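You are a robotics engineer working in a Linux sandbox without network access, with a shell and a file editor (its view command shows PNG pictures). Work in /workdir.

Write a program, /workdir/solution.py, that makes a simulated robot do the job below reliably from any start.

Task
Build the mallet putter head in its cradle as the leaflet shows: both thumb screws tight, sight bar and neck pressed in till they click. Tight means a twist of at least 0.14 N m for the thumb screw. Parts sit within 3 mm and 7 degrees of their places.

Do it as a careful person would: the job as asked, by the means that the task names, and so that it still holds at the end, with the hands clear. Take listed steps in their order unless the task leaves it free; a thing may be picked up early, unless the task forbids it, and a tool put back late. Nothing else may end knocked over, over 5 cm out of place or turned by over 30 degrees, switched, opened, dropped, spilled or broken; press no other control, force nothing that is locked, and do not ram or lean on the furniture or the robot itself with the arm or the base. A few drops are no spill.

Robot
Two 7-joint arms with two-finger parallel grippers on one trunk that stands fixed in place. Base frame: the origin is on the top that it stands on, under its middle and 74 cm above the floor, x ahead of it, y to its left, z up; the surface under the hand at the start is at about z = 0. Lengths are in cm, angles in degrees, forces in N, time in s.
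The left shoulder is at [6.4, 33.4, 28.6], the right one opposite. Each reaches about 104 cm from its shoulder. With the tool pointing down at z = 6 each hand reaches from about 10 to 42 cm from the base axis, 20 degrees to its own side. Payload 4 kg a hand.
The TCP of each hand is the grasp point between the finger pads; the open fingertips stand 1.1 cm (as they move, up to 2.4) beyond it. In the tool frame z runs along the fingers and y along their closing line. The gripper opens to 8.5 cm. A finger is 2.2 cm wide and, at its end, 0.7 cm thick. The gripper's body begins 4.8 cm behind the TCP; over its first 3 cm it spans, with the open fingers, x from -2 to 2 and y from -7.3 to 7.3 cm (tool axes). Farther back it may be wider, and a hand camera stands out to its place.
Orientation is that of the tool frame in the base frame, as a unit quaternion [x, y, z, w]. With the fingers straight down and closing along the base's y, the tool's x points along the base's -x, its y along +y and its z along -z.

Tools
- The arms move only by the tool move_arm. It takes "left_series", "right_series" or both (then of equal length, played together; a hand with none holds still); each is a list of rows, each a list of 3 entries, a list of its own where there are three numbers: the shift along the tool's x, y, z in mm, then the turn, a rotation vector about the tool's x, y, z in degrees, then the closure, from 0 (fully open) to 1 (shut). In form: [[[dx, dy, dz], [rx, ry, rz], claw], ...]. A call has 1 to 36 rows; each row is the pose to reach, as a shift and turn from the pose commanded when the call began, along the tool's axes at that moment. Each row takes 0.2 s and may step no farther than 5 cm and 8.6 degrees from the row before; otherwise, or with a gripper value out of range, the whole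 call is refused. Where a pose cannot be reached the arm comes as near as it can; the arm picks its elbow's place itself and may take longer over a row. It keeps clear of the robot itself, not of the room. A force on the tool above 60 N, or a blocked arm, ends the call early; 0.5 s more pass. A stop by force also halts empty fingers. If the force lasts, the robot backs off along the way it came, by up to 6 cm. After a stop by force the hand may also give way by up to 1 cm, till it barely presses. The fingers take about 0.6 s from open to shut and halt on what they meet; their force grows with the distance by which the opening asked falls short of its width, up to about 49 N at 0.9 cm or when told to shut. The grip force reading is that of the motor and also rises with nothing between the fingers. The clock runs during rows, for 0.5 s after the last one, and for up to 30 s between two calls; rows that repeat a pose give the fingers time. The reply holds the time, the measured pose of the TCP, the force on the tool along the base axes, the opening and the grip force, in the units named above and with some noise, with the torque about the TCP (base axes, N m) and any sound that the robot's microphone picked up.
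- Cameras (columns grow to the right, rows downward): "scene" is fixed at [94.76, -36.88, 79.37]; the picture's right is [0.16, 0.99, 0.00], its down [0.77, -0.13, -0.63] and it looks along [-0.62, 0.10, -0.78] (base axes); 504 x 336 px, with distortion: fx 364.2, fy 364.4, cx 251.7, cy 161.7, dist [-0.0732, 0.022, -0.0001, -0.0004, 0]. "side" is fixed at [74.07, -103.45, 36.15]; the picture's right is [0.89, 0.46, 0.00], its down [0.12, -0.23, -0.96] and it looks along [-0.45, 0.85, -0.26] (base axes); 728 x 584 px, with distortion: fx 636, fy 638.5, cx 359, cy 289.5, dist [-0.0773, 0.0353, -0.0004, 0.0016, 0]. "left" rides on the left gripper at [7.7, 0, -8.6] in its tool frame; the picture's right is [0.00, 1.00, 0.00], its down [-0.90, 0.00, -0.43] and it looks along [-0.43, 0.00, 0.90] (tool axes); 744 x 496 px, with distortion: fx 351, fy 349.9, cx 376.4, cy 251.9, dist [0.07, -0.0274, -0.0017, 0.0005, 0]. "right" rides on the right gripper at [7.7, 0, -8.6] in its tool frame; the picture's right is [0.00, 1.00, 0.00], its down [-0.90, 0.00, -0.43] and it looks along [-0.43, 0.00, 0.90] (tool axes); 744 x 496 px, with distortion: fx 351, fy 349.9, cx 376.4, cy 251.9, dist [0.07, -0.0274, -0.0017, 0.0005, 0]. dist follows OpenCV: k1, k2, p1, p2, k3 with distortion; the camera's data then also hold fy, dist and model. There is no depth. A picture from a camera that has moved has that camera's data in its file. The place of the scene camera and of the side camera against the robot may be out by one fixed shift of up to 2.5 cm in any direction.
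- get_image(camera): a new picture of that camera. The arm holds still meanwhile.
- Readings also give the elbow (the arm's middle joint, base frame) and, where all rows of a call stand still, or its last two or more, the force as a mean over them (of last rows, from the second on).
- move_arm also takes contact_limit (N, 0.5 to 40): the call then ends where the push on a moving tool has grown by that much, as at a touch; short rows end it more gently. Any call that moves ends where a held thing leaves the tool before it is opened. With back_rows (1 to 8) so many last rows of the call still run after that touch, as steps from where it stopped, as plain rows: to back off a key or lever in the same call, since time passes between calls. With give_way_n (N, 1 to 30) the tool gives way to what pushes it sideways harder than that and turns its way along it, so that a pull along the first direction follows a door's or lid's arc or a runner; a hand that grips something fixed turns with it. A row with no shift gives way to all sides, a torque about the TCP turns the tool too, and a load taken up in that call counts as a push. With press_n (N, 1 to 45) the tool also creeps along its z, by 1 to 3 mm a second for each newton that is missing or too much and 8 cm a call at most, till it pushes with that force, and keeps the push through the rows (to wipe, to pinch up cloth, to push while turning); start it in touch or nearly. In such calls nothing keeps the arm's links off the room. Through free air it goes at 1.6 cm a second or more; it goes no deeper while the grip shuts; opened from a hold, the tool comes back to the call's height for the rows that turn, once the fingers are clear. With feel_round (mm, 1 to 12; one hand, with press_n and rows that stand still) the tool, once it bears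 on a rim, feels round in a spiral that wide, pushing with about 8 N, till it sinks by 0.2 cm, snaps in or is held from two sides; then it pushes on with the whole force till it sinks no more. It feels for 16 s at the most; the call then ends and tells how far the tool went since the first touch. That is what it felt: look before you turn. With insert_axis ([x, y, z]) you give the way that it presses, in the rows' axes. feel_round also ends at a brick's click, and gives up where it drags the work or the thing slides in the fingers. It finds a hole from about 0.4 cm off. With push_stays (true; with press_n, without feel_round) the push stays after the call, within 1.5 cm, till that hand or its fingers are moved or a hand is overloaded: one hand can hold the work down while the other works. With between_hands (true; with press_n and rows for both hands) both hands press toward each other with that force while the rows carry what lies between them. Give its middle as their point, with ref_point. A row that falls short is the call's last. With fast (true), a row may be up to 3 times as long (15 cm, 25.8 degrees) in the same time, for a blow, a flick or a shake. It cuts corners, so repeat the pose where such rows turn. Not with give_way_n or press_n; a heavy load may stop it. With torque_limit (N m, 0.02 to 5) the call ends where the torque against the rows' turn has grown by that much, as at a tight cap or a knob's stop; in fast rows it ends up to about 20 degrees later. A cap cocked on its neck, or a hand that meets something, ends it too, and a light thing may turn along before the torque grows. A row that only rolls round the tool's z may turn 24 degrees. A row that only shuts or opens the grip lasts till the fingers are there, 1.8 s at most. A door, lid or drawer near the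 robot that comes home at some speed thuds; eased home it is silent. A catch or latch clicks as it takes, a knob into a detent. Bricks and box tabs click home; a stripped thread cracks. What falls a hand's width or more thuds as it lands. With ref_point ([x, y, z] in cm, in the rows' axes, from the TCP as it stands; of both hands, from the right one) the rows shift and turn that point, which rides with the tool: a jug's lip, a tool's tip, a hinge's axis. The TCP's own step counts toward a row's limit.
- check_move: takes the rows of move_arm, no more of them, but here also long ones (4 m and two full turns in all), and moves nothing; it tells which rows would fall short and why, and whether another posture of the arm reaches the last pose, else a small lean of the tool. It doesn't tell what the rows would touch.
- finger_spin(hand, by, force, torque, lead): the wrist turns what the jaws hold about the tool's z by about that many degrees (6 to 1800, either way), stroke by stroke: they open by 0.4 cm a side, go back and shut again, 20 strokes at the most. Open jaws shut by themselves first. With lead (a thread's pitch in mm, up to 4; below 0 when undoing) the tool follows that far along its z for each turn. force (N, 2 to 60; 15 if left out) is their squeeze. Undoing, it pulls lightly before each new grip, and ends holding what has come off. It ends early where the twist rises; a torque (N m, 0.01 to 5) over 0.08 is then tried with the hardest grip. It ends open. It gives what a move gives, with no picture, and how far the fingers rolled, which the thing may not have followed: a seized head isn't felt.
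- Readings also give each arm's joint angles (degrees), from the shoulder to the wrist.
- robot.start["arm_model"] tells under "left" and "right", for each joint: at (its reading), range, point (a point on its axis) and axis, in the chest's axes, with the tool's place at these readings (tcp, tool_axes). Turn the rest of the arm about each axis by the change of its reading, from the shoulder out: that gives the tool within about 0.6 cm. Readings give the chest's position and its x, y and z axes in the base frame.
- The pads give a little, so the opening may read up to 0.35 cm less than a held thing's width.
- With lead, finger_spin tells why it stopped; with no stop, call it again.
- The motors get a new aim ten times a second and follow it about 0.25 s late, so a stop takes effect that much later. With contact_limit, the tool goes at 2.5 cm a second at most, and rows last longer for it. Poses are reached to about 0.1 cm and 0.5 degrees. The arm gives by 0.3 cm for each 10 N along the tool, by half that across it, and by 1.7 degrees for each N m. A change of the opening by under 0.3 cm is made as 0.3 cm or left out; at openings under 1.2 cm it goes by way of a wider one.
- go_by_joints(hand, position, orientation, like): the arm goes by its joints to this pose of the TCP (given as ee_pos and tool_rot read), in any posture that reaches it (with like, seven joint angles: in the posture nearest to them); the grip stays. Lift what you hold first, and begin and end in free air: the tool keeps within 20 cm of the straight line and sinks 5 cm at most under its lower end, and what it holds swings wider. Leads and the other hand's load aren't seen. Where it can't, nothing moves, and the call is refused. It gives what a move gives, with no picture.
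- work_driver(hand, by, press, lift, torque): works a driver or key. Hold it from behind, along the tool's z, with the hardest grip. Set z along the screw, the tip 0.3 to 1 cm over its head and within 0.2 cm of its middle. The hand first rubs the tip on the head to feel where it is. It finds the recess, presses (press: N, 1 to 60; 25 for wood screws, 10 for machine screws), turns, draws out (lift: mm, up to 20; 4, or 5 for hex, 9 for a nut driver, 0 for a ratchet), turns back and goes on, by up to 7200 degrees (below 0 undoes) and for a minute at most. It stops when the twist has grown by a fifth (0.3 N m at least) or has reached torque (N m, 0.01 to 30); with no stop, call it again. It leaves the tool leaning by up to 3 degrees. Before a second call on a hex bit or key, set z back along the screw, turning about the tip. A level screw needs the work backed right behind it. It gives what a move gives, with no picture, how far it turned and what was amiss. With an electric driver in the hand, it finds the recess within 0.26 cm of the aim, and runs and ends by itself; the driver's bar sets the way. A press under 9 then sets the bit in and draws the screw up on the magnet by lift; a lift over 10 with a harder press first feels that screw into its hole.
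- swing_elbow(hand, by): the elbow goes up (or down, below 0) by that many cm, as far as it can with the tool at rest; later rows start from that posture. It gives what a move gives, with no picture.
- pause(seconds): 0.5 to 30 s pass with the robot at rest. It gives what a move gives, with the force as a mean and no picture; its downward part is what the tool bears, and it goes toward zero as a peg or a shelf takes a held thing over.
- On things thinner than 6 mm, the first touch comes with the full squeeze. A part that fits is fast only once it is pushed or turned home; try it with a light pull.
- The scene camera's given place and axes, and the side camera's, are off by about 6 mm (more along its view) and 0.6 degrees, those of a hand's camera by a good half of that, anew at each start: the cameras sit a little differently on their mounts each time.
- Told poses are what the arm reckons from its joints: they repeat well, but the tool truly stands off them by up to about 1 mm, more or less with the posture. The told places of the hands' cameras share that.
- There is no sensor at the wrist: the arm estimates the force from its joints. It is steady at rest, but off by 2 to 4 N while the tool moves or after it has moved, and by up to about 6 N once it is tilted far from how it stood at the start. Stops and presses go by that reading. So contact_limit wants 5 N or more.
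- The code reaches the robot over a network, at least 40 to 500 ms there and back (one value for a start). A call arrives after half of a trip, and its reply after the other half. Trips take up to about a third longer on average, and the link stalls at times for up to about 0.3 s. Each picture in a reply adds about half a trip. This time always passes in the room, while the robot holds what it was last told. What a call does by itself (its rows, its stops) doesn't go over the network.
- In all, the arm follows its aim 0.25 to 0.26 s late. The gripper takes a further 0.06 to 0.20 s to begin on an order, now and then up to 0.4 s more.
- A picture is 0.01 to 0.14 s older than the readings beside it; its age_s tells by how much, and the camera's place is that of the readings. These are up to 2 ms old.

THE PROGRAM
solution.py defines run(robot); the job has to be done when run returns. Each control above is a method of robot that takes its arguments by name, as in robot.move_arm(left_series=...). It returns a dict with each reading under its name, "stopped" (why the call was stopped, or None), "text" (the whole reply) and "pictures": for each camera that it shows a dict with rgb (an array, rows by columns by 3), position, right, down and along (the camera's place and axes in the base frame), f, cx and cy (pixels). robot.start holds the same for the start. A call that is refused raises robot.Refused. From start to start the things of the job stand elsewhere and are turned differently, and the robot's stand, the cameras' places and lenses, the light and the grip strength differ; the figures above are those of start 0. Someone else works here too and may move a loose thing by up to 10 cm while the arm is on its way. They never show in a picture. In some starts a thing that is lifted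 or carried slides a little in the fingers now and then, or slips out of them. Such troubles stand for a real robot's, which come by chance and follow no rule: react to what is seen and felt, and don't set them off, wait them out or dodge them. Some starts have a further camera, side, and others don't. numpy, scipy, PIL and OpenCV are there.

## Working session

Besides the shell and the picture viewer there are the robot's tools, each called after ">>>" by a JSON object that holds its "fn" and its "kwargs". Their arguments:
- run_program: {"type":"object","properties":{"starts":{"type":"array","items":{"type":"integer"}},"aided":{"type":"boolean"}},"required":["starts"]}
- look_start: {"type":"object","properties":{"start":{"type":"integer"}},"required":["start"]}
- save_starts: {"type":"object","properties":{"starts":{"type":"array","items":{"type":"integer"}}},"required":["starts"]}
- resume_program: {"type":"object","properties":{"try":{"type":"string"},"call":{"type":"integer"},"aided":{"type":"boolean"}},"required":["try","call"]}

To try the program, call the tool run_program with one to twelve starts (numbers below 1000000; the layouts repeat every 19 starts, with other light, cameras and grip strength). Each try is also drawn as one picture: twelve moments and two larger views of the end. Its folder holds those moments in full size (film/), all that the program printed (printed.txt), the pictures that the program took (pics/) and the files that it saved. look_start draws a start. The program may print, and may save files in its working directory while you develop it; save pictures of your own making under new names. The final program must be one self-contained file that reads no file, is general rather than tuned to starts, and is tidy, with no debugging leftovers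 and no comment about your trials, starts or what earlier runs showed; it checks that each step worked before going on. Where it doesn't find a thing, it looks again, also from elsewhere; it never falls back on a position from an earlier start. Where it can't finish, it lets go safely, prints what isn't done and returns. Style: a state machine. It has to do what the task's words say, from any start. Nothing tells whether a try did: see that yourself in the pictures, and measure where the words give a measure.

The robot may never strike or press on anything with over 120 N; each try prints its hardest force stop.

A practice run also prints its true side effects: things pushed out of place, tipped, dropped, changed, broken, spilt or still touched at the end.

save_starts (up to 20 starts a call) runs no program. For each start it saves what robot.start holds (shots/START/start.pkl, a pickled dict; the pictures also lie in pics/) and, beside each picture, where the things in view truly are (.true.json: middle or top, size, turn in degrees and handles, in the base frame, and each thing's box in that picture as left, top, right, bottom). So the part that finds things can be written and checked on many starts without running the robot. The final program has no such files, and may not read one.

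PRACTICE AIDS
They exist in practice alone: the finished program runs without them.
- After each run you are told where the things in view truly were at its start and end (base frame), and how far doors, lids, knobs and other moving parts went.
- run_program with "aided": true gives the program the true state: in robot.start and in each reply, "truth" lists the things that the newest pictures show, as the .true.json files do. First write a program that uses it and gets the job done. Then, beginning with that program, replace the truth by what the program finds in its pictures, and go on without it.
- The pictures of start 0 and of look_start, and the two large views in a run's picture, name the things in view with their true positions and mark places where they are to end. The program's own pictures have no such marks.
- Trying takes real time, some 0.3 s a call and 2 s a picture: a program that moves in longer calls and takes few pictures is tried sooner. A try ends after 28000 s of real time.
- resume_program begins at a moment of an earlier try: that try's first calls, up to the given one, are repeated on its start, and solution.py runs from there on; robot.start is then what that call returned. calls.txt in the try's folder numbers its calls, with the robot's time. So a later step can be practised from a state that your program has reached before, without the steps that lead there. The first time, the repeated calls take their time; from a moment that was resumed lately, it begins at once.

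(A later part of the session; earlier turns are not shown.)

```bash
cd /workdir && cat src/00_head.py src/10_geometry.py src/15_hand.py src/20_models.py
```

```text
"""Builds the mallet putter head in its cradle.

Lengths are in cm, angles in degrees, forces in N.  A pose is a 4 x 4 matrix.  The frames of the
cradle and of all parts have x along the putter's face, y towards its back and z up, with z = 0
at the underside.

Every thing is known as a solid model.  It is found in the pictures of the hand cameras by its
colours and then measured by its edges.  Grips and ways are planned against these models, and a
state machine works through the steps of the leaflet, checking each before it goes on.
"""
import functools
import itertools

import cv2
import numpy as np
from scipy.optimize import linprog
from scipy.sparse.csgraph import dijkstra
from scipy.spatial.transform import Rotation


# ------------------------------------------------------------------------------------------------
# Poses and solids
# ------------------------------------------------------------------------------------------------

UP = np.array([0.0, 0.0, 1.0])


def unit(v):
    v = np.asarray(v, float)
    return v / np.maximum(np.linalg.norm(v, axis=-1, keepdims=True), 1e-9)


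def cross(a, b):
    return a[..., [1, 2, 0]] * b[..., [2, 0, 1]] - a[..., [2, 0, 1]] * b[..., [1, 2, 0]]


def pose_of(rotation, place):
    pose = np.eye(4)
    pose[:3, :3], pose[:3, 3] = rotation, place
    return pose


def shift(x=0.0, y=0.0, z=0.0):
    return pose_of(np.eye(3), (x, y, z))


def turn(x=0.0, y=0.0, z=0.0):
    return pose_of(cv2.Rodrigues(np.radians([x, y, z]))[0], (0, 0, 0))


def inverse(pose):
    return pose_of(pose[:3, :3].T, -pose[:3, :3].T @ pose[:3, 3])


def apply(pose, points):
    return np.asarray(points, float) @ pose[:3, :3].T + pose[:3, 3]


def rotation_vector(rotation):
    skew = rotation[[2, 0, 1], [1, 2, 0]] - rotation[[1, 2, 0], [2, 0, 1]]
    sine, cosine = np.linalg.norm(skew) / 2, (np.trace(rotation) - 1) / 2
    if cosine < -0.99:
        return Rotation.from_matrix(rotation).as_rotvec(degrees=True)
    return np.degrees(np.arctan2(sine, cosine)) * skew / max(2 * sine, 1e-12)


def difference(a, b):
    """Distance and angle between two poses."""
    return (np.linalg.norm(a[:3, 3] - b[:3, 3]),
            np.linalg.norm(rotation_vector(a[:3, :3].T @ b[:3, :3])))


def between(a, b, share):
    rotation = a @ turn(*share * rotation_vector(a[:3, :3].T @ b[:3, :3]))
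    return pose_of(rotation[:3, :3], a[:3, 3] + share * (b[:3, 3] - a[:3, 3]))


def mean_pose(poses):
    poses = np.array(poses)
    return pose_of(Rotation.from_matrix(poses[:, :3, :3]).mean().as_matrix(), poses[:, :3, 3].mean(0))


def angle_between(a, b):
    return np.degrees(np.arccos(np.clip(unit(a) @ unit(b), -1, 1)))


def tilt_of(pose):
    return angle_between(pose[:3, 2], UP)


def yaw_of(pose):
    return np.degrees(np.arctan2(pose[1, 0], pose[0, 0]))


def flat(x, y, z, yaw):
    return shift(x, y, z) @ turn(z=yaw)


def swung(pose, axis, target):
    """The pose, turned the shortest way about its origin till that axis of it lies along target."""
    normal = cross(pose[:3, axis], unit(target))
    rotation = turn(*unit(normal) * angle_between(pose[:3, axis], target))
    return pose_of(rotation[:3, :3] @ pose[:3, :3], pose[:3, 3])


def circle(radius, x=0.0, y=0.0, sides=28):
    angles = np.arange(sides) * 2 * np.pi / sides
    return radius * 1.003 * np.c_[np.cos(angles), np.sin(angles)] + (x, y)


def rectangle(x0, x1, y0, y1, radius=0.0):
    arc = np.radians([11, 34, 56, 79] if radius else [45])
    centres = ((x1 - radius, y1 - radius), (x0 + radius, y1 - radius),
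               (x0 + radius, y0 + radius), (x1 - radius, y0 + radius))
    return np.vstack([centre + 1.018 * radius * np.c_[np.cos(arc + k * np.pi / 2),
                                                      np.sin(arc + k * np.pi / 2)]
                      for k, centre in enumerate(np.array(centres))])


def dee(half, front, waist, back, power):
    """A straight front, straight sides up to the waist, and a superellipse for the back."""
    angles = np.linspace(0, np.pi, 27)
    x, y = np.cos(angles), np.sin(angles)
    radius = (np.abs(x) ** power + np.abs(y) ** power) ** (-1 / power)
    curve = np.c_[half * radius * x, waist + (back - waist) * radius * y]
    return np.vstack([[half, front], curve, [-half, front]])


class Prism:
    """A convex outline (anticlockwise), drawn out from low to high along the z of a frame."""

    def __init__(self, outline, low, high, frame=np.eye(4)):
        self.outline, self.low, self.high, self.frame = np.array(outline, float), low, high, frame
        sides = unit(np.roll(self.outline, -1, 0) - self.outline)
        self.outward = np.c_[sides[:, 1], -sides[:, 0], np.zeros(len(sides))]
        self.normals = np.vstack([self.outward, -UP, UP]) @ frame[:3, :3].T
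        self.offsets = (np.r_[(self.outward[:, :2] * self.outline).sum(1), -low, high]
                        + self.normals @ frame[:3, 3])
        self.corners = apply(frame, [(x, y, z) for z in (low, high) for x, y in self.outline])

    def distance(self, points, faces=slice(None)):
        """Signed, and never more than the true distance."""
        return (points @ self.normals[faces].T - self.offsets[faces]).max(-1)

    def span(self, points, rays):
        """Where rays from the points enter and leave."""
        rate = rays @ self.normals.T
        rate[np.abs(rate) < 1e-9] = 1e-9
        steps = (self.offsets - points @ self.normals.T) / rate
        return np.where(rate < 0, steps, -np.inf).max(1), np.where(rate > 0, steps, np.inf).min(1)

    def edge_samples(self, step):
        """Points on all edges, each with its tangent and the normals of the two faces there."""
        ends = np.vstack([self.outline, self.outline[:1]])
        run = np.r_[0, np.cumsum(np.linalg.norm(np.diff(ends, axis=0), axis=1))]
        count = max(int(run[-1] / step), 12)
        along = (np.arange(count) + 0.5) * run[-1] / count
        ring = np.c_[np.interp(along, run, ends[:, 0]), np.interp(along, run, ends[:, 1])]
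        outward = self.outward[np.searchsorted(run, along) - 1]
        rows = [np.c_[ring, np.full(count, z), cross(UP, outward), outward, np.tile(face, (count, 1))]
                for z, face in ((self.low, -UP), (self.high, UP))]
        count = max(int((self.high - self.low) / step), 2)
        for z in self.low + (np.arange(count) + 0.5) * (self.high - self.low) / count:
            rows.append(np.c_[self.outline, np.tile([z, 0, 0, 1], (len(self.outline), 1)),
                              self.outward, np.roll(self.outward, 1, 0)])
        samples = np.vstack(rows).reshape(-1, 4, 3) @ self.frame[:3, :3].T
        samples[:, 0] += self.frame[:3, 3]
        return samples


def box(x0, x1, y0, y1, z0, z1, radius=0.0, frame=np.eye(4)):
    return Prism(rectangle(x0, x1, y0, y1, radius), z0, z1, frame)


def rod(radius, z0, z1, x=0.0, y=0.0, frame=np.eye(4)):
    return Prism(circle(radius, x, y), z0, z1, frame)


class Solid:
    """Prisms put together, with others cut out of them from above; from z = 0, right through."""

    def __init__(self, add, cut=(), step=0.25):
        self.add, self.cut, self.step = list(add), list(cut), step
        self.corners = np.vstack([prism.corners for prism in self.add])
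        self.centre = (self.corners.min(0) + self.corners.max(0)) / 2
        self.radius = np.linalg.norm(self.corners - self.centre, axis=1).max()
        self._edges = None

    def distance(self, points):
        distance = np.min([prism.distance(points) for prism in self.add], axis=0)
        for prism in self.cut:
            distance = np.maximum(distance, -prism.distance(points, slice(-1 if prism.low else -2)))
        return distance

    def edges(self):
        """Samples of the edges that are left in the solid, and which of them are creases."""
        if self._edges is None:
            samples = np.vstack([prism.edge_samples(self.step) for prism in self.add + self.cut])
            point, tangent, first, second = samples.transpose(1, 0, 2)
            crease = (first * second).sum(1) < 0.8
            across = cross(tangent, first)
            inside = sum(self.distance(point + 0.01 * a * first + 0.01 * b * across) < 0
                         for a in (-1, 1) for b in (-1, 1))
            rim = unit(first + second) * 0.01
            skin = (self.distance(point + rim) > 0) & (self.distance(point - rim) < 0)
            keep = np.where(crease, inside % 2 == 1, skin)
            self._edges = samples[keep], crease[keep]
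        return self._edges

    def hit(self, points, rays):
        """How far rays go from the points till they are in the solid (inf if they miss it)."""
        adds = [prism.span(points, rays) for prism in self.add]
        cuts = [prism.span(points, rays) for prism in self.cut]
        steps = np.array([enter for enter, _ in adds] + [leave for _, leave in cuts])
        steps = np.clip(steps, 0, 1e6) + 0.02
        solid = np.any([(steps > enter) & (steps < leave) for enter, leave in adds], axis=0)
        for enter, leave in cuts:
            solid &= (steps < enter - 0.01) | (steps > leave)
        return np.where(solid, steps - 0.02, np.inf).min(0)

    def hides(self, points, eye):
        rays = eye - points
        lengths = np.linalg.norm(rays, axis=1)
        rays = rays / lengths[:, None]
        return self.hit(points + 0.05 * rays, rays) < lengths

    def visible_edges(self, eye):
        """Points and tangents of the creases and outlines that show from the eye."""
        samples, crease = self.edges()
        point, tangent, first, second = samples.transpose(1, 0, 2)
        outline = ((eye - point) * first).sum(1) * ((eye - point) * second).sum(1) < 0
        point, tangent = point[crease | outline], tangent[crease | outline]
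        seen = ~self.hides(point, eye)
        return point[seen], tangent[seen]



# ------------------------------------------------------------------------------------------------
# The hand, in the tool frame
# ------------------------------------------------------------------------------------------------

FULL_OPENING = 8.5
WRIST = 31.0
DOWN = turn(y=180)
MOUNT = pose_of(np.array([[0, -0.9021, -0.4315], [1, 0, 0], [0, -0.4315, 0.9021]]), (7.66, 0, -8.63))
HAND_BALLS = np.array([(0, 0, -8.8, 4.1), (0, 0, -12, 4.2), (0, 0, -16, 4.3), (0, 0, -20, 4.5),
                       (0, 0, -24, 4.5), (0, 0, -28, 4.8), (0, 0, -WRIST, 5.2),
                       (0, 2.6, -6.8, 2.2), (0, -2.6, -6.8, 2.2), (0, 0, -6.8, 2.2),
                       (-4.3, 0, -9.7, 2.3), (-4.3, 0, -11.4, 2.3), (8.2, 0, -10.2, 2.6),
                       (5.6, 3, -15.7, 2.6), (5.6, -3, -15.7, 2.6), (5.6, 0, -15.7, 2.6)])


def tip_reach(opening):
    """How far the fingertips stand beyond the TCP."""
    return np.sqrt(5.75 ** 2 - (opening / 2 - 0.55) ** 2) - 3.3


def lean_of(tools):
    """How far tools lean from straight down."""
    return np.degrees(np.arccos(np.clip(-tools[..., 2, 2], -1, 1)))


def finger_prisms(opening):
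    """Pad, its backing, knuckle, inner and outer link of both fingers."""
    y, z = opening / 2, tip_reach(opening)
    outlines = (([(y, z - 3.75), (y + 0.7, z - 3.75), (y + 0.7, z), (y, z)], 1.1),
                ([(y + 0.7, z - 3.8), (y + 1.4, z - 3.8), (y + 1.35, z - 0.65), (y + 0.7, z - 0.6)], 0.8),
                ([(y + 0.1, z - 5.4), (y + 3.2, z - 5.6), (y + 3.1, z - 4.4), (y + 1.4, z - 3.7),
                  (y + 0.1, z - 3.7)], 1.4),
                ([(0.6, -7.6), (1.6, -8.4), (y + 1.3, z - 4.9), (y + 0.1, z - 4.1)], 1.95),
                ([(0.4 * y + 3.4, z - 10.6), (0.4 * y + 5.4, z - 10.6), (y + 3.2, z - 5.0),
                  (y + 1.9, z - 5.0)], 1.4))
    return [Prism(outline, -half, half, turn(z=side) @ turn(y=90) @ turn(z=90))
            for side in (0, 180) for outline, half in outlines]


def open_pads():
    """The pads of the open hand as its camera sees them: rubber on a plate, with round corners."""
    y, z = FULL_OPENING / 2, tip_reach(FULL_OPENING)
    outline = np.vstack([[(1.1, 3.73 - z), (-1.1, 3.73 - z)], rectangle(-1.1, 1.1, -z, 3, 0.51)[8:]])
    return Solid([Prism(outline, y + inner, y + outer, turn(z=side) @ turn(x=-90))
                  for side in (0, 180) for inner, outer in ((0, 0.105), (0.125, 0.655))])


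PADS = open_pads()


@functools.lru_cache(maxsize=None)
def hand_balls(opening):
    """Balls (x, y, z, radius) that cover the hand; mere points near the fingertips."""
    y, z = opening / 2, tip_reach(opening)
    balls = [(x, y + out, z - back, 0) for x in np.linspace(-1.1, 1.1, 5)
             for out, back in ((0, 0), (0.7, 0), (0, 0.7), (0, 1.5), (0, 2.6), (0, 3.7))]
    balls += [(x, y + 0.7, z - back, 0) for x in (-1.1, 1.1) for back in (0.7, 1.5, 2.6)]
    balls += [(x, y + 1.35, z - back, 0) for x in (-0.75, 0, 0.75) for back in (0.65, 1.5, 2.6)]
    balls += [(x, y + out, z - 4.8, 1.0) for x in (-0.8, 0.8) for out in (1.0, 2.3)]
    balls += [(0, y + 2.2, z - 6.3, 1.5), (0, 0.6 * y + 3.5, z - 8.6, 1.7)]
    balls = np.array(balls)
    return np.vstack([HAND_BALLS, balls, balls * (1, -1, 1, 1)])


def carried(poses, balls):
    """The balls as they lie at each of the poses."""
    poses = np.asarray(poses).reshape(-1, 4, 4)
    centres = balls[:, :3] @ poses[:, :3, :3].transpose(0, 2, 1) + poses[:, None, :3, 3]
    return np.concatenate([centres, np.broadcast_to(balls[:, 3:], centres.shape[:2] + (1,))], -1)


# ------------------------------------------------------------------------------------------------
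# The things of the job
# ------------------------------------------------------------------------------------------------

class Pinch:
    """Where the pads may meet a part.  point: the middle between the two patches that they may
    touch; patch: half its width and height; axis: that of the part along which the jaws shut;
    width: that of the part there."""

    def __init__(self, point, patch, axis, width, cost=0.0):
        facing = {"x": turn(z=90), "y": turn(), "z": turn(x=90)}[axis]
        self.frame, self.patch = shift(*point) @ facing, patch
        self.width, self.cost = width, cost


class Kind:
    """A sort of thing.  colour: of the faces that point up.  rests: how it can lie on a flat top,
    the usual way first; it may be put down in the first few (stands).  spins: the turns that
    leave it looking the same.  sink: how deep the fingers set it into its seat."""

    def __init__(self, name, solid, colour, rests=(np.eye(4),), spins=(0,), pinches=(), sink=0.0,
                 stands=1):
        self.name, self.solid, self.colour = name, solid, colour
        self.pinches, self.sink, self.stands = pinches, sink, stands
        self.spins = np.array([turn(z=spin) for spin in spins])
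        self.round, self.grey = len(spins) > 4, colour in ("steel", "white")
        self.rests = []
        for rest in rests:
            corners, centre = apply(rest, solid.corners), apply(rest, solid.centre)
            self.rests.append(shift(-centre[0], -centre[1], -corners[:, 2].min()) @ rest)
        points = solid.edges()[0][:, 0]
        points = points[np.unique(np.round(points / 0.6), axis=0, return_index=True)[1]]
        self.balls = np.c_[points, np.zeros(len(points))]
        self.size = np.ptp(apply(self.rests[0], solid.corners), axis=0)

    def yaws(self, rest, step):
        """The turns worth telling apart when it lies like this."""
        if abs(rest[2, 2]) < 0.99:
            return range(0, 360, step)
        return [0] if self.round else range(0, 360 // len(self.spins), step)

    def alike(self, pose, model):
        """Of the poses that look like the pose, the one that is turned most like the model."""
        if self.round:
            turned = swung(model, 2, pose[:3, 2])
            return pose_of(turned[:3, :3], pose[:3, 3])
        return min(pose @ self.spins, key=lambda other: difference(other, model)[1])

    def mismatch(self, pose, model):
        """Distance and angle between two poses, as far as they show."""
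        middle = shift(*self.solid.centre)
        return difference(self.alike(pose, model) @ middle, model @ middle)


FRONT_POCKETS = ((-4.1, -1.8), (4.1, -1.8))
REAR_POCKETS = ((-3.1, 2.8), (3.1, 2.8))
SCREW_HOLES = ((-3.3, 0.5), (3.3, 0.5))
SOCKET = (4.0, -3.7)
BLOCK_SOCKET = (4.5, 3.9)
BLOCK_SLOT = (-5.0, 4.05)
BLOCK_HOLES = ((-6.0, -4.15), (-1.0, -4.15))
ALL_ROUND = range(0, 360, 15)


def keyed_square(half, x=0.0, y=0.0):
    return np.array([(1, -1), (1, 1), (-0.35, 1), (-1, 0.35), (-1, -1)]) * half + (x, y)


def weight_kind(name, colour):
    return Kind(name, Solid([rod(0.9, 0, 1.35), rod(0.61, 1.35, 2.15)], step=0.18), colour,
                (np.eye(4), turn(y=90), turn(y=180)), ALL_ROUND,
                [Pinch((0, 0, 1.8), (0.05, 0.35), "y", 1.22),
                 Pinch((0, 0, 0.9), (0.05, 0.45), "y", 1.8),
                 Pinch((0, 0, 1.075), (0.4, 0.4), "z", 2.15, 1.0)], sink=1.4, stands=2)


CRADLE = Kind("cradle", Solid(
    [box(-7.19, 7.19, -6.68, 6.68, 0, 1.6, 0.8), box(-9.33, 9.33, -1.66, 0.67, 0, 0.45)]
    + [rod(0.46, 0.45, 0.7, x, -0.45) for x in (-8.43, 8.43)],
    [Prism(dee(5.7, -5.2, -1.3, 5.2, 2.8), 0.8, 1.6)]), "black")

LEAFLET = Kind("leaflet", Solid(
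    [Prism([(-9.65, 0), (9.65, 0), (4.2, 26.5)], -21, 21, turn(y=90) @ turn(z=90))], step=1.0), "white")

BLOCK = Kind("parts block", Solid(
    [box(-9.5, 9.5, -6.5, 6.5, 0, 1.4, 0.3)],
    [box(-0.57, 0.57, -0.57, 0.57, 0.2, 1.4, frame=shift(*BLOCK_SOCKET)),
     box(-2.78, 2.78, -0.29, 0.29, 0.2, 1.4, frame=shift(*BLOCK_SLOT))]
    + [rod(0.33, 0.2, 1.4, *place) for place in BLOCK_HOLES]), "wood")

REST = Kind("crown rest", Solid(
    [box(-6.2, 6.2, 3.1, 4.1, 0, 1), box(-6.2, 6.2, -4.1, -3.1, 0, 1), box(-0.5, 0.5, -3.5, 3.5, 0, 0.6)]),
    "wood", spins=(0, 180))

BODY = Kind("mallet body", Solid(
    [Prism(dee(5.6, -4.42, -1.3, 5.1, 2.8), 0, 1.8), box(-5.6, 5.6, -5.1, -4.42, 0, 2.6, 0.2)],
    [box(-2.77, 2.77, -4.95, -4.39, 0.4, 2.6), box(-2.42, 2.42, -5.1, -4.95, 0.4, 2.6),
     box(-2.3, 2.3, -6, -3.5, 1.82, 3),
     box(-1.2, 1.2, -1.9, 2.7, 0.4, 1.8, 0.3), Prism(keyed_square(0.55, *SOCKET), 0.4, 1.8)]
    + [rod(0.95, 0.4, 1.8, *place) for place in FRONT_POCKETS + REAR_POCKETS]
    + [rod(0.325, 0.5, 1.8, *place) for place in SCREW_HOLES]), "steel",
    pinches=[Pinch((x, -0.2, 1.2), (1, 0.6), "x", 4.4) for x in (-3.4, 3.4)], sink=0.8)

CROWN = Kind("crown plate", Solid(
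    [Prism(dee(5.6, -4.32, -1.3, 5.08, 2.8), 0, 0.8)],
    [box(-1.51, 1.51, -2.21, 3.01, 0, 0.8, 0.15), box(3.41, 4.6, -4.4, -3.1, 0, 0.8)]
    + [rod(0.75, 0, 0.8, *place) for place in FRONT_POCKETS + REAR_POCKETS]
    + [rod(0.38, 0, 0.8, *place) for place in SCREW_HOLES]), "blue",
    pinches=[Pinch((x, -0.5, 0.45), (1, 0.35), "x", 4.09) for x in (-3.555, 3.555)]
    + [Pinch((0, 4.045, 0.45), (1, 0.35), "y", 2.07, 1.0)])

INSERT = Kind("face insert", Solid([box(-2.7, 2.7, -0.24, 0.24, 0, 2.2)], step=0.18), "white",
              (np.eye(4), turn(x=90)), (0, 180),
              [Pinch((0, 0, 1.8), (1, 0.4), "y", 0.48),
               Pinch((0, 0, 1.7), (0.24, 0.5), "x", 5.4, 1.0)], sink=1.4)

BRASS = weight_kind("brass weight", "brass")

RED = weight_kind("red weight", "red")

SCREW = Kind("thumb screw", Solid([rod(0.3, 0, 1.1), rod(0.99, 1.1, 2.05)], step=0.18), "steel",
             (np.eye(4), turn(y=90), turn(y=180), turn(y=57.5)), ALL_ROUND,
             [Pinch((0, 0, 1.6), (0.05, 0.45), "y", 2.0), Pinch((0, 0, 0.55), (0.05, 0.5), "y", 0.6, 0.3)],
             sink=0.8, stands=2)

BAR = Kind("sight bar", Solid([box(-1.45, 1.45, -2.55, 2.55, 0, 1, 0.1)],
                              [box(-0.1, 0.1, -2.42, 2.42, 0.97, 1)], step=0.18), "white",
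           (np.eye(4), turn(y=90), turn(y=180)), (0, 180),
           [Pinch((0, 0, 0.6), (1, 0.4), "x", 2.9), Pinch((0, 0, 0.6), (1, 0.4), "y", 5.1)],
           sink=0.4, stands=2)

NECK = Kind("putter neck", Solid(
    [Prism(keyed_square(0.5), 0, 1.8), box(-0.64, 0.64, -0.64, 0.64, 1.8, 4.8),
     box(-0.64, 0.64, -2.03, 0.64, 4.28, 5.25),
     rod(0.62, 0, 3.0, frame=shift(0, -1.38, 5.15) @ turn(y=18))], step=0.18), "steel",
    (turn(y=-90), turn(x=-90), turn(y=78)),
    pinches=[Pinch((0, -0.7, 4.7), (0.64, 0.55), "y", 2.68),
             Pinch((0, 0, 4.5), (0.6, 0.7), "x", 1.28, 1.0),
             Pinch((0, 0, 2.9), (0.6, 1.0), "y", 1.28, 0.7),
             Pinch((0.6, -1.38, 7.0), (0.1, 0.8), "y", 1.24, 2.0)], sink=1.8)

STOCK = {CRADLE: 1, BLOCK: 1, BODY: 1, CROWN: 1, REST: 1, BRASS: 2, RED: 2, BAR: 1, NECK: 1, SCREW: 2,
         INSERT: 1}
CARRIERS = [CRADLE, BLOCK, BODY, CROWN, REST]
LIKELY, CLEAR, SURE = 0.42, 0.57, 0.66
FIRM = (0.5, 0.5, 0.02, 0.02, 0.02, 12)
SHAKY = (0.3, 0.3, 0.03, 6, 6, 8)
LOOSE = (0.5, 0.5, 0.5, 8, 8, 12)

POLE = Solid([rod(4.9, 0, 8), box(-12, 7.5, -3.3, 3.3, 7.5, 11.5),
              rod(2.4, 0, 120, frame=shift(0.5, 0, 10) @ turn(y=-16))])


class Thing:
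    """matches: how well the points on its edges agreed with the pictures; colour: how well that did.
    scale: their pixels to the cm.  spread: how freely it was fitted; FIRM where it lies flat on
    something, SHAKY in a hole, and LOOSE otherwise."""

    def __init__(self, kind, pose, spread=FIRM):
        self.kind, self.solid, self.pose, self.spread = kind, kind.solid, pose, spread
        self.matches, self.colour, self.scale = np.zeros(1), 0.0, 0.0
        self.seated = self.held = False

    def adopt(self, reading):
        self.pose, self.spread = reading.pose, reading.spread
        self.matches, self.colour, self.scale = reading.matches, reading.colour, reading.scale

    @property
    def centre(self):
        return apply(self.pose, self.solid.centre)

    @property
    def edges(self):
        return self.matches.mean()

    @property
    def score(self):
        return np.sqrt(self.edges * max(self.colour, 0.0))

    @property
    def usual(self):
        """Whether it lies the usual way up."""
        return angle_between(self.pose[2, :3], self.kind.rests[0][2, :3]) < 35

    @property
    def merit(self):
        """For choosing between readings of one picture: how many edges it explains, how well edges
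        and colour agree, and a doubt about unusual ways of lying that are seen from afar."""
        doubt = 0 if self.usual else 0.6 / max(self.scale, 1)
        return np.log(np.maximum([len(self.matches), self.edges, self.colour], 0.05)) @ (0.35, 0.45, 0.25) - doubt

    def overlaps(self, other, margin=-0.2):
        return any(a.solid.distance(apply(inverse(a.pose), points)).min() < margin
                   for a, b in ((self, other), (other, self))
                   for points in [np.vstack([b.centre, apply(b.pose, b.kind.balls[:, :3])])])
```

```bash
cd /workdir && cat src/30_view.py
```

```text
# ------------------------------------------------------------------------------------------------
# Pictures, and measuring by edges
# ------------------------------------------------------------------------------------------------

HUES = (("green", 0, 0), ("grey", 0.13, 0.14), ("grey", 0.18, 0.07), ("grey", 0.08, 0.2),
        ("tan", 0.34, -0.15), ("tan", 0.27, -0.06), ("yellow", 0.35, -0.68), ("yellow", 0.25, -0.45),
        ("yellow", 0.12, -0.3), ("red", 0.65, 0.05), ("red", 1.2, 0.05), ("blue", -0.15, 0.58),
        ("blue", 0, 0.38))
COLOURS = {"mat": (["green"], -9, 9), "black": (["grey"], -9, 0.2), "steel": (["grey"], -9, 9),
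           "white": (["grey"], -0.45, 9), "wood": (["tan"], -9, 9), "brass": (["yellow", "tan"], -9, 9),
           "red": (["red"], -9, 9), "blue": (["blue"], -9, 9), "print": (["grey", "blue"], -9, 9)}
GLOBE = unit([way for way in itertools.product((-1, 0, 1), repeat=3) if any(way)])


def sample(image, pixels):
    pixels = np.asarray(pixels, np.float32)
    count = pixels.size // 2
    grid = np.zeros((count // 1024 + 1, 1024, 2), np.float32)
    grid.reshape(-1, 2)[:count] = pixels.reshape(-1, 2)
    values = cv2.remap(image, grid, None, cv2.INTER_LINEAR, borderMode=cv2.BORDER_REPLICATE)
    return values.reshape((-1,) + image.shape[2:])[:count].reshape(pixels.shape[:-1] + image.shape[2:])


class Lens:
    """Where a hand's camera is told to sit on the tool, and how it truly sits off that."""

    def __init__(self):
        self.mount, self.error = MOUNT, np.eye(4)


class View:
    """A picture of a hand's camera, the tool's pose as read before it, and balls round the arms."""

    def __init__(self, picture, lens, reading, opening, blinds):
        self.rgb, self.lens = np.asarray(picture["rgb"]), lens
        self.reading, self.opening, self.blinds = reading, opening, blinds
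        axes = np.array([picture["right"], picture["down"], picture["along"]], float).T
        self.told = pose_of(Rotation.from_matrix(axes).as_matrix(), picture["position"])
        self.focal = np.array([picture["f"], picture.get("fy", picture["f"])], float)
        self.middle = np.array([picture["cx"], picture["cy"]], float)
        self.distortion = np.array(picture.get("dist", np.zeros(5)), float)
        self.image = cv2.GaussianBlur(self.rgb.astype(np.float32), (0, 0), 0.7)

    def clear(self):
        """The pixels that the robot does not hide."""
        hidden = np.ones(self.rgb.shape[:2], np.uint8)
        hidden[2:-14, 2:-2] = 0
        for prism in finger_prisms(self.opening):
            self.paint(hidden, apply(self.tool, prism.corners))
        for prism in POLE.add:
            self.paint(hidden, prism.corners)
        for ball in self.blinds:
            self.paint(hidden, ball[:3] + ball[3] * GLOBE)
        return cv2.dilate(hidden, np.ones((7, 7), np.uint8)) == 0

    def colours(self):
        """Each pixel's hue and the log of its brightness, judged against the mat.  The fringes
        that blur lays round strong colours count as mat."""
        logs = np.log(cv2.GaussianBlur(self.image, (0, 0), 0.7) + 6)
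        red, blue, light = logs[..., 0] - logs[..., 1], logs[..., 2] - logs[..., 1], logs[..., 1]
        green = self.clear & (red < -0.05) & (blue < 0) & (red + blue < -0.25)
        if green.sum() > 500:
            red, blue, light = (plane - np.median(plane[green]) for plane in (red, blue, light))
        else:
            red, blue, light = red + 0.14, blue + 0.2, light - np.median(light)
        nearest = np.argmin([(red - r) ** 2 + (blue - b) ** 2 for _, r, b in HUES], axis=0)
        strength = np.hypot(red, blue)
        nearest[strength < 0.45 * cv2.dilate(strength * (strength > 0.6), np.ones((9, 9), np.uint8))] = 0
        return nearest.astype(np.uint8), light

    def coloured(self, colour):
        hues, darkest, lightest = COLOURS[colour]
        nearest, light = self.colours
        return np.array([name in hues for name, _, _ in HUES])[nearest] & (light > darkest) & (light < lightest)

    @property
    def tool(self):
        return self.told @ inverse(self.lens.mount)

    @property
    def pose(self):
        return self.told @ self.lens.error

    @property
    def eye(self):
        return self.pose[:3, 3]

    def project(self, points):
        local = apply(inverse(self.pose), points)
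        plane = np.clip(local[..., :2] / np.maximum(local[..., 2:], 0.5), -1.5, 1.5)
        x, y = plane[..., 0], plane[..., 1]
        square = np.minimum(x * x + y * y, 2.2)
        k1, k2, p1, p2, k3 = self.distortion
        gain = 1 + square * (k1 + square * (k2 + square * k3))
        bent = np.stack([x * gain + 2 * p1 * x * y + p2 * (square + 2 * x * x),
                         y * gain + p1 * (square + 2 * y * y) + 2 * p2 * x * y], -1)
        return np.where(local[..., 2:] > 0.5, bent * self.focal + self.middle, -1000.0)

    def rays(self, pixels):
        plane = (np.asarray(pixels, float).reshape(-1, 1, 2) - self.middle) / self.focal
        plane = cv2.undistortPoints(plane, np.eye(3), self.distortion)[:, 0]
        return unit(np.c_[plane, np.ones(len(plane))] @ self.pose[:3, :3].T)

    def on_plane(self, pixels, height):
        rays = self.rays(pixels)
        return self.eye + rays * ((height - self.eye[2]) / np.minimum(rays[:, 2], -0.05))[:, None]

    def scale(self, point):
        """Pixels to the cm at a point."""
        return self.focal[0] / max(apply(inverse(self.pose), point)[2], 1.0)

    def shows(self, pixels):
        column, row = np.moveaxis(np.rint(pixels).astype(int), -1, 0)
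        rows, columns = self.clear.shape
        return self.clear[np.clip(row, 0, rows - 1), np.clip(column, 0, columns - 1)]

    def share_shown(self, thing):
        return self.shows(self.project(apply(thing.pose, thing.kind.balls[:, :3]))).mean()

    def paint(self, mask, corners, value=1):
        """Fills in the picture of a convex body."""
        corners = corners[apply(inverse(self.pose), corners)[:, 2] > 0.5]
        if len(corners) > 16:
            pixels = self.project(corners)
        elif len(corners) > 2:
            shares = np.linspace(0, 1, 5)[:, None, None, None]
            pixels = self.project(shares * corners + (1 - shares) * corners[:, None]).reshape(-1, 2)
        else:
            return
        hull = cv2.convexHull(np.rint(pixels * 16).astype(np.int32))
        cv2.fillConvexPoly(mask, hull, value, shift=4)

    def silhouette(self, solid, pose):
        mask = np.zeros(self.rgb.shape[:2], np.uint8)
        for prism in solid.add:
            self.paint(mask, apply(pose, prism.corners))
        for prism in solid.cut:
            if not prism.low:
                self.paint(mask, apply(pose, prism.corners[len(prism.outline):]), 0)
        return mask

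    def model_edges(self, solid, pose, others=()):
        """The edges that should show: points of the solid, their pixels, and normals there."""
        points, tangents = solid.visible_edges(apply(inverse(pose), self.eye))
        world = apply(pose, points)
        pixels = self.project(world)
        along = self.project(world + 0.02 * tangents @ pose[:3, :3].T) - pixels
        seen = pixels[:, 1] < len(self.rgb) - 4 if solid is PADS else self.shows(pixels)
        seen &= np.linalg.norm(along, axis=1) > 0.05
        for other in others:
            if seen.any():
                back = inverse(other.pose)
                seen[seen] = ~other.solid.hides(apply(back, world[seen]), apply(back, self.eye))
        along = unit(along[seen])
        return points[seen], pixels[seen], np.c_[along[:, 1], -along[:, 0]]

    def find_edges(self, pixels, normals, reach):
        """The offset to the likeliest edge along each normal, and the strength of that edge."""
        steps = np.arange(-reach - 1.5, reach + 1.51, 0.5)
        line = pixels[:, None] + steps[:, None] * normals[:, None]
        along = normals[:, None, ::-1] * (-1.2, 1.2)
        profile = sum(sample(self.image, line + side * along) for side in (-1, 0, 1)) / 3
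        change = profile[:, 2:] - profile[:, :-2]
        grey = change.mean(-1, keepdims=True)
        slope = np.linalg.norm(grey + 2.5 * (change - grey), axis=-1)
        slope /= np.sqrt(profile[:, 1:-1].mean((1, 2))[:, None] / 100 + 0.15)
        left, middle, right = slope[:, :-2], slope[:, 1:-1], slope[:, 2:]
        offsets = steps[2:-2]
        merit = np.where((middle >= left) & (middle > right), middle / (middle + 25), 0)
        best = np.argmax(merit * np.exp(-0.7 * (offsets / reach) ** 2), axis=1)
        rows = np.arange(len(pixels))
        left, middle, right = left[rows, best], middle[rows, best], right[rows, best]
        fine = 0.25 * (right - left) / np.maximum(2 * middle - left - right, 1e-6)
        return offsets[best] + np.clip(fine, -0.25, 0.25), np.where(merit[rows, best] > 0, middle, 0)


def edge_trust(strength):
    return np.clip((strength - 3) / 12, 0, 1)


def fit_edges(things, views, spread, reaches, others=(), axes=np.eye(3), lens=None):
    """Moves the things as one body till their edges lie on those of the pictures, and gives for
    each point on these edges how well it then agrees, from 0 to 1.

    spread: how far they may be off along and about the axes.  reaches: how far (pixels) edges are
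    sought in each round.  others: things that may hide them.  With a lens, its error is found as
    well, from the things and from the pads of the open hand.
    """
    stiffness = 1 / np.r_[spread, [0.4] * 3 + [0.5] * 3 if lens else [1e-6] * 6] ** 2
    moved = np.zeros(12)
    for reach in reaches:
        found = []
        for view, thing in itertools.product(views, things + [None] * bool(lens)):
            points, pixels, normals = view.model_edges(PADS, view.tool) if thing is None else view.model_edges(
                thing.solid, thing.pose, [other for other in (*things, *others) if other is not thing])
            if len(points) > 3:
                offsets, strength = view.find_edges(pixels, normals, reach)
                found.append((view, thing, points, pixels + offsets[:, None] * normals, normals,
                              edge_trust(strength)))
        if not found:
            return np.zeros(1)
        trust = np.concatenate([entry[-1] for entry in found])
        for width in (0.6 * reach, 0.4 * reach, 0.25 * reach):
            centre = things[0].centre if things else np.zeros(3)
            rows, gaps = [], []
            for view, thing, points, targets, normals, _ in found:
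                world, camera = apply(thing.pose if thing else view.tool, points), view.pose
                local = apply(inverse(camera), world)
                slope = normals * view.focal / local[:, 2:]
                slope = np.c_[slope, -(slope * local[:, :2]).sum(1) / local[:, 2]]
                push = slope @ camera[:3, :3].T * bool(thing)
                rows.append(np.c_[push @ axes, np.radians(cross(world - centre, push)) @ axes,
                                  -slope, -np.radians(cross(local, slope))])
                gaps.append(((targets - view.project(world)) * normals).sum(1))
            rows, gaps = np.vstack(rows), np.concatenate(gaps)
            weights = trust / (1 + (gaps / width) ** 2) ** 2 / (2 * width) ** 2
            step = np.linalg.solve(rows.T @ (rows * weights[:, None]) + np.diag(stiffness),
                                   rows.T @ (weights * gaps) - stiffness * moved)
            moved += step
            motion = shift(*centre + axes @ step[:3]) @ turn(*axes @ step[3:6]) @ shift(*-centre)
            for thing in things:
                thing.pose = motion @ thing.pose
            if lens:
                lens.error = lens.error @ shift(*step[6:9]) @ turn(*step[9:])
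    return trust / (1 + gaps ** 4)


def reaches_for(error, scale):
    """Rounds of an edge fit that may start so many cm off, at so many pixels to the cm."""
    return np.r_[np.geomspace(max(error * scale, 3), 2, 4), 2]


def climb(rate, low, high, scatter):
    """The numbers between low and high that rate best, by a random search that narrows down."""
    generator = np.random.default_rng(0)
    guesses = generator.uniform(low, high, (6000, len(low)))
    for share in (1.0, 0.5, 0.25):
        best = guesses[np.argsort(-rate(guesses))[:60]]
        guesses = np.repeat(best, 25, 0) + share * generator.normal(0, scatter, (1500, len(low)))
    return guesses[np.argmax(rate(guesses))]


def calibrate_by_pads(views):
    """Finds the error of a lens from where it shows the pads of the open hand."""
    view, lens = views[0], views[0].lens
    lens.mount, lens.error = mean_pose([inverse(each.reading) @ each.told for each in views]), np.eye(4)
    grey = cv2.GaussianBlur(np.log(np.mean([each.image for each in views], (0, 3)) + 6), (0, 0), 1.5)
    slopes = np.dstack(np.gradient(grey)[::-1])
    points, _, normals = view.model_edges(PADS, view.tool)

    def rate(offsets):
        pixels = view.project(apply(view.tool, points) - (offsets @ view.told[:3, :3].T)[:, None])
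        return np.sqrt(np.abs((sample(slopes, pixels) * normals).sum(-1))).sum(-1)

    lens.error = shift(*climb(rate, (-1, -1, -1.5), (1, 1, 1.5), (0.06, 0.06, 0.12)))
    fit_edges([], views, [1] * 6, (5, 3, 2, 2), lens=lens)
```

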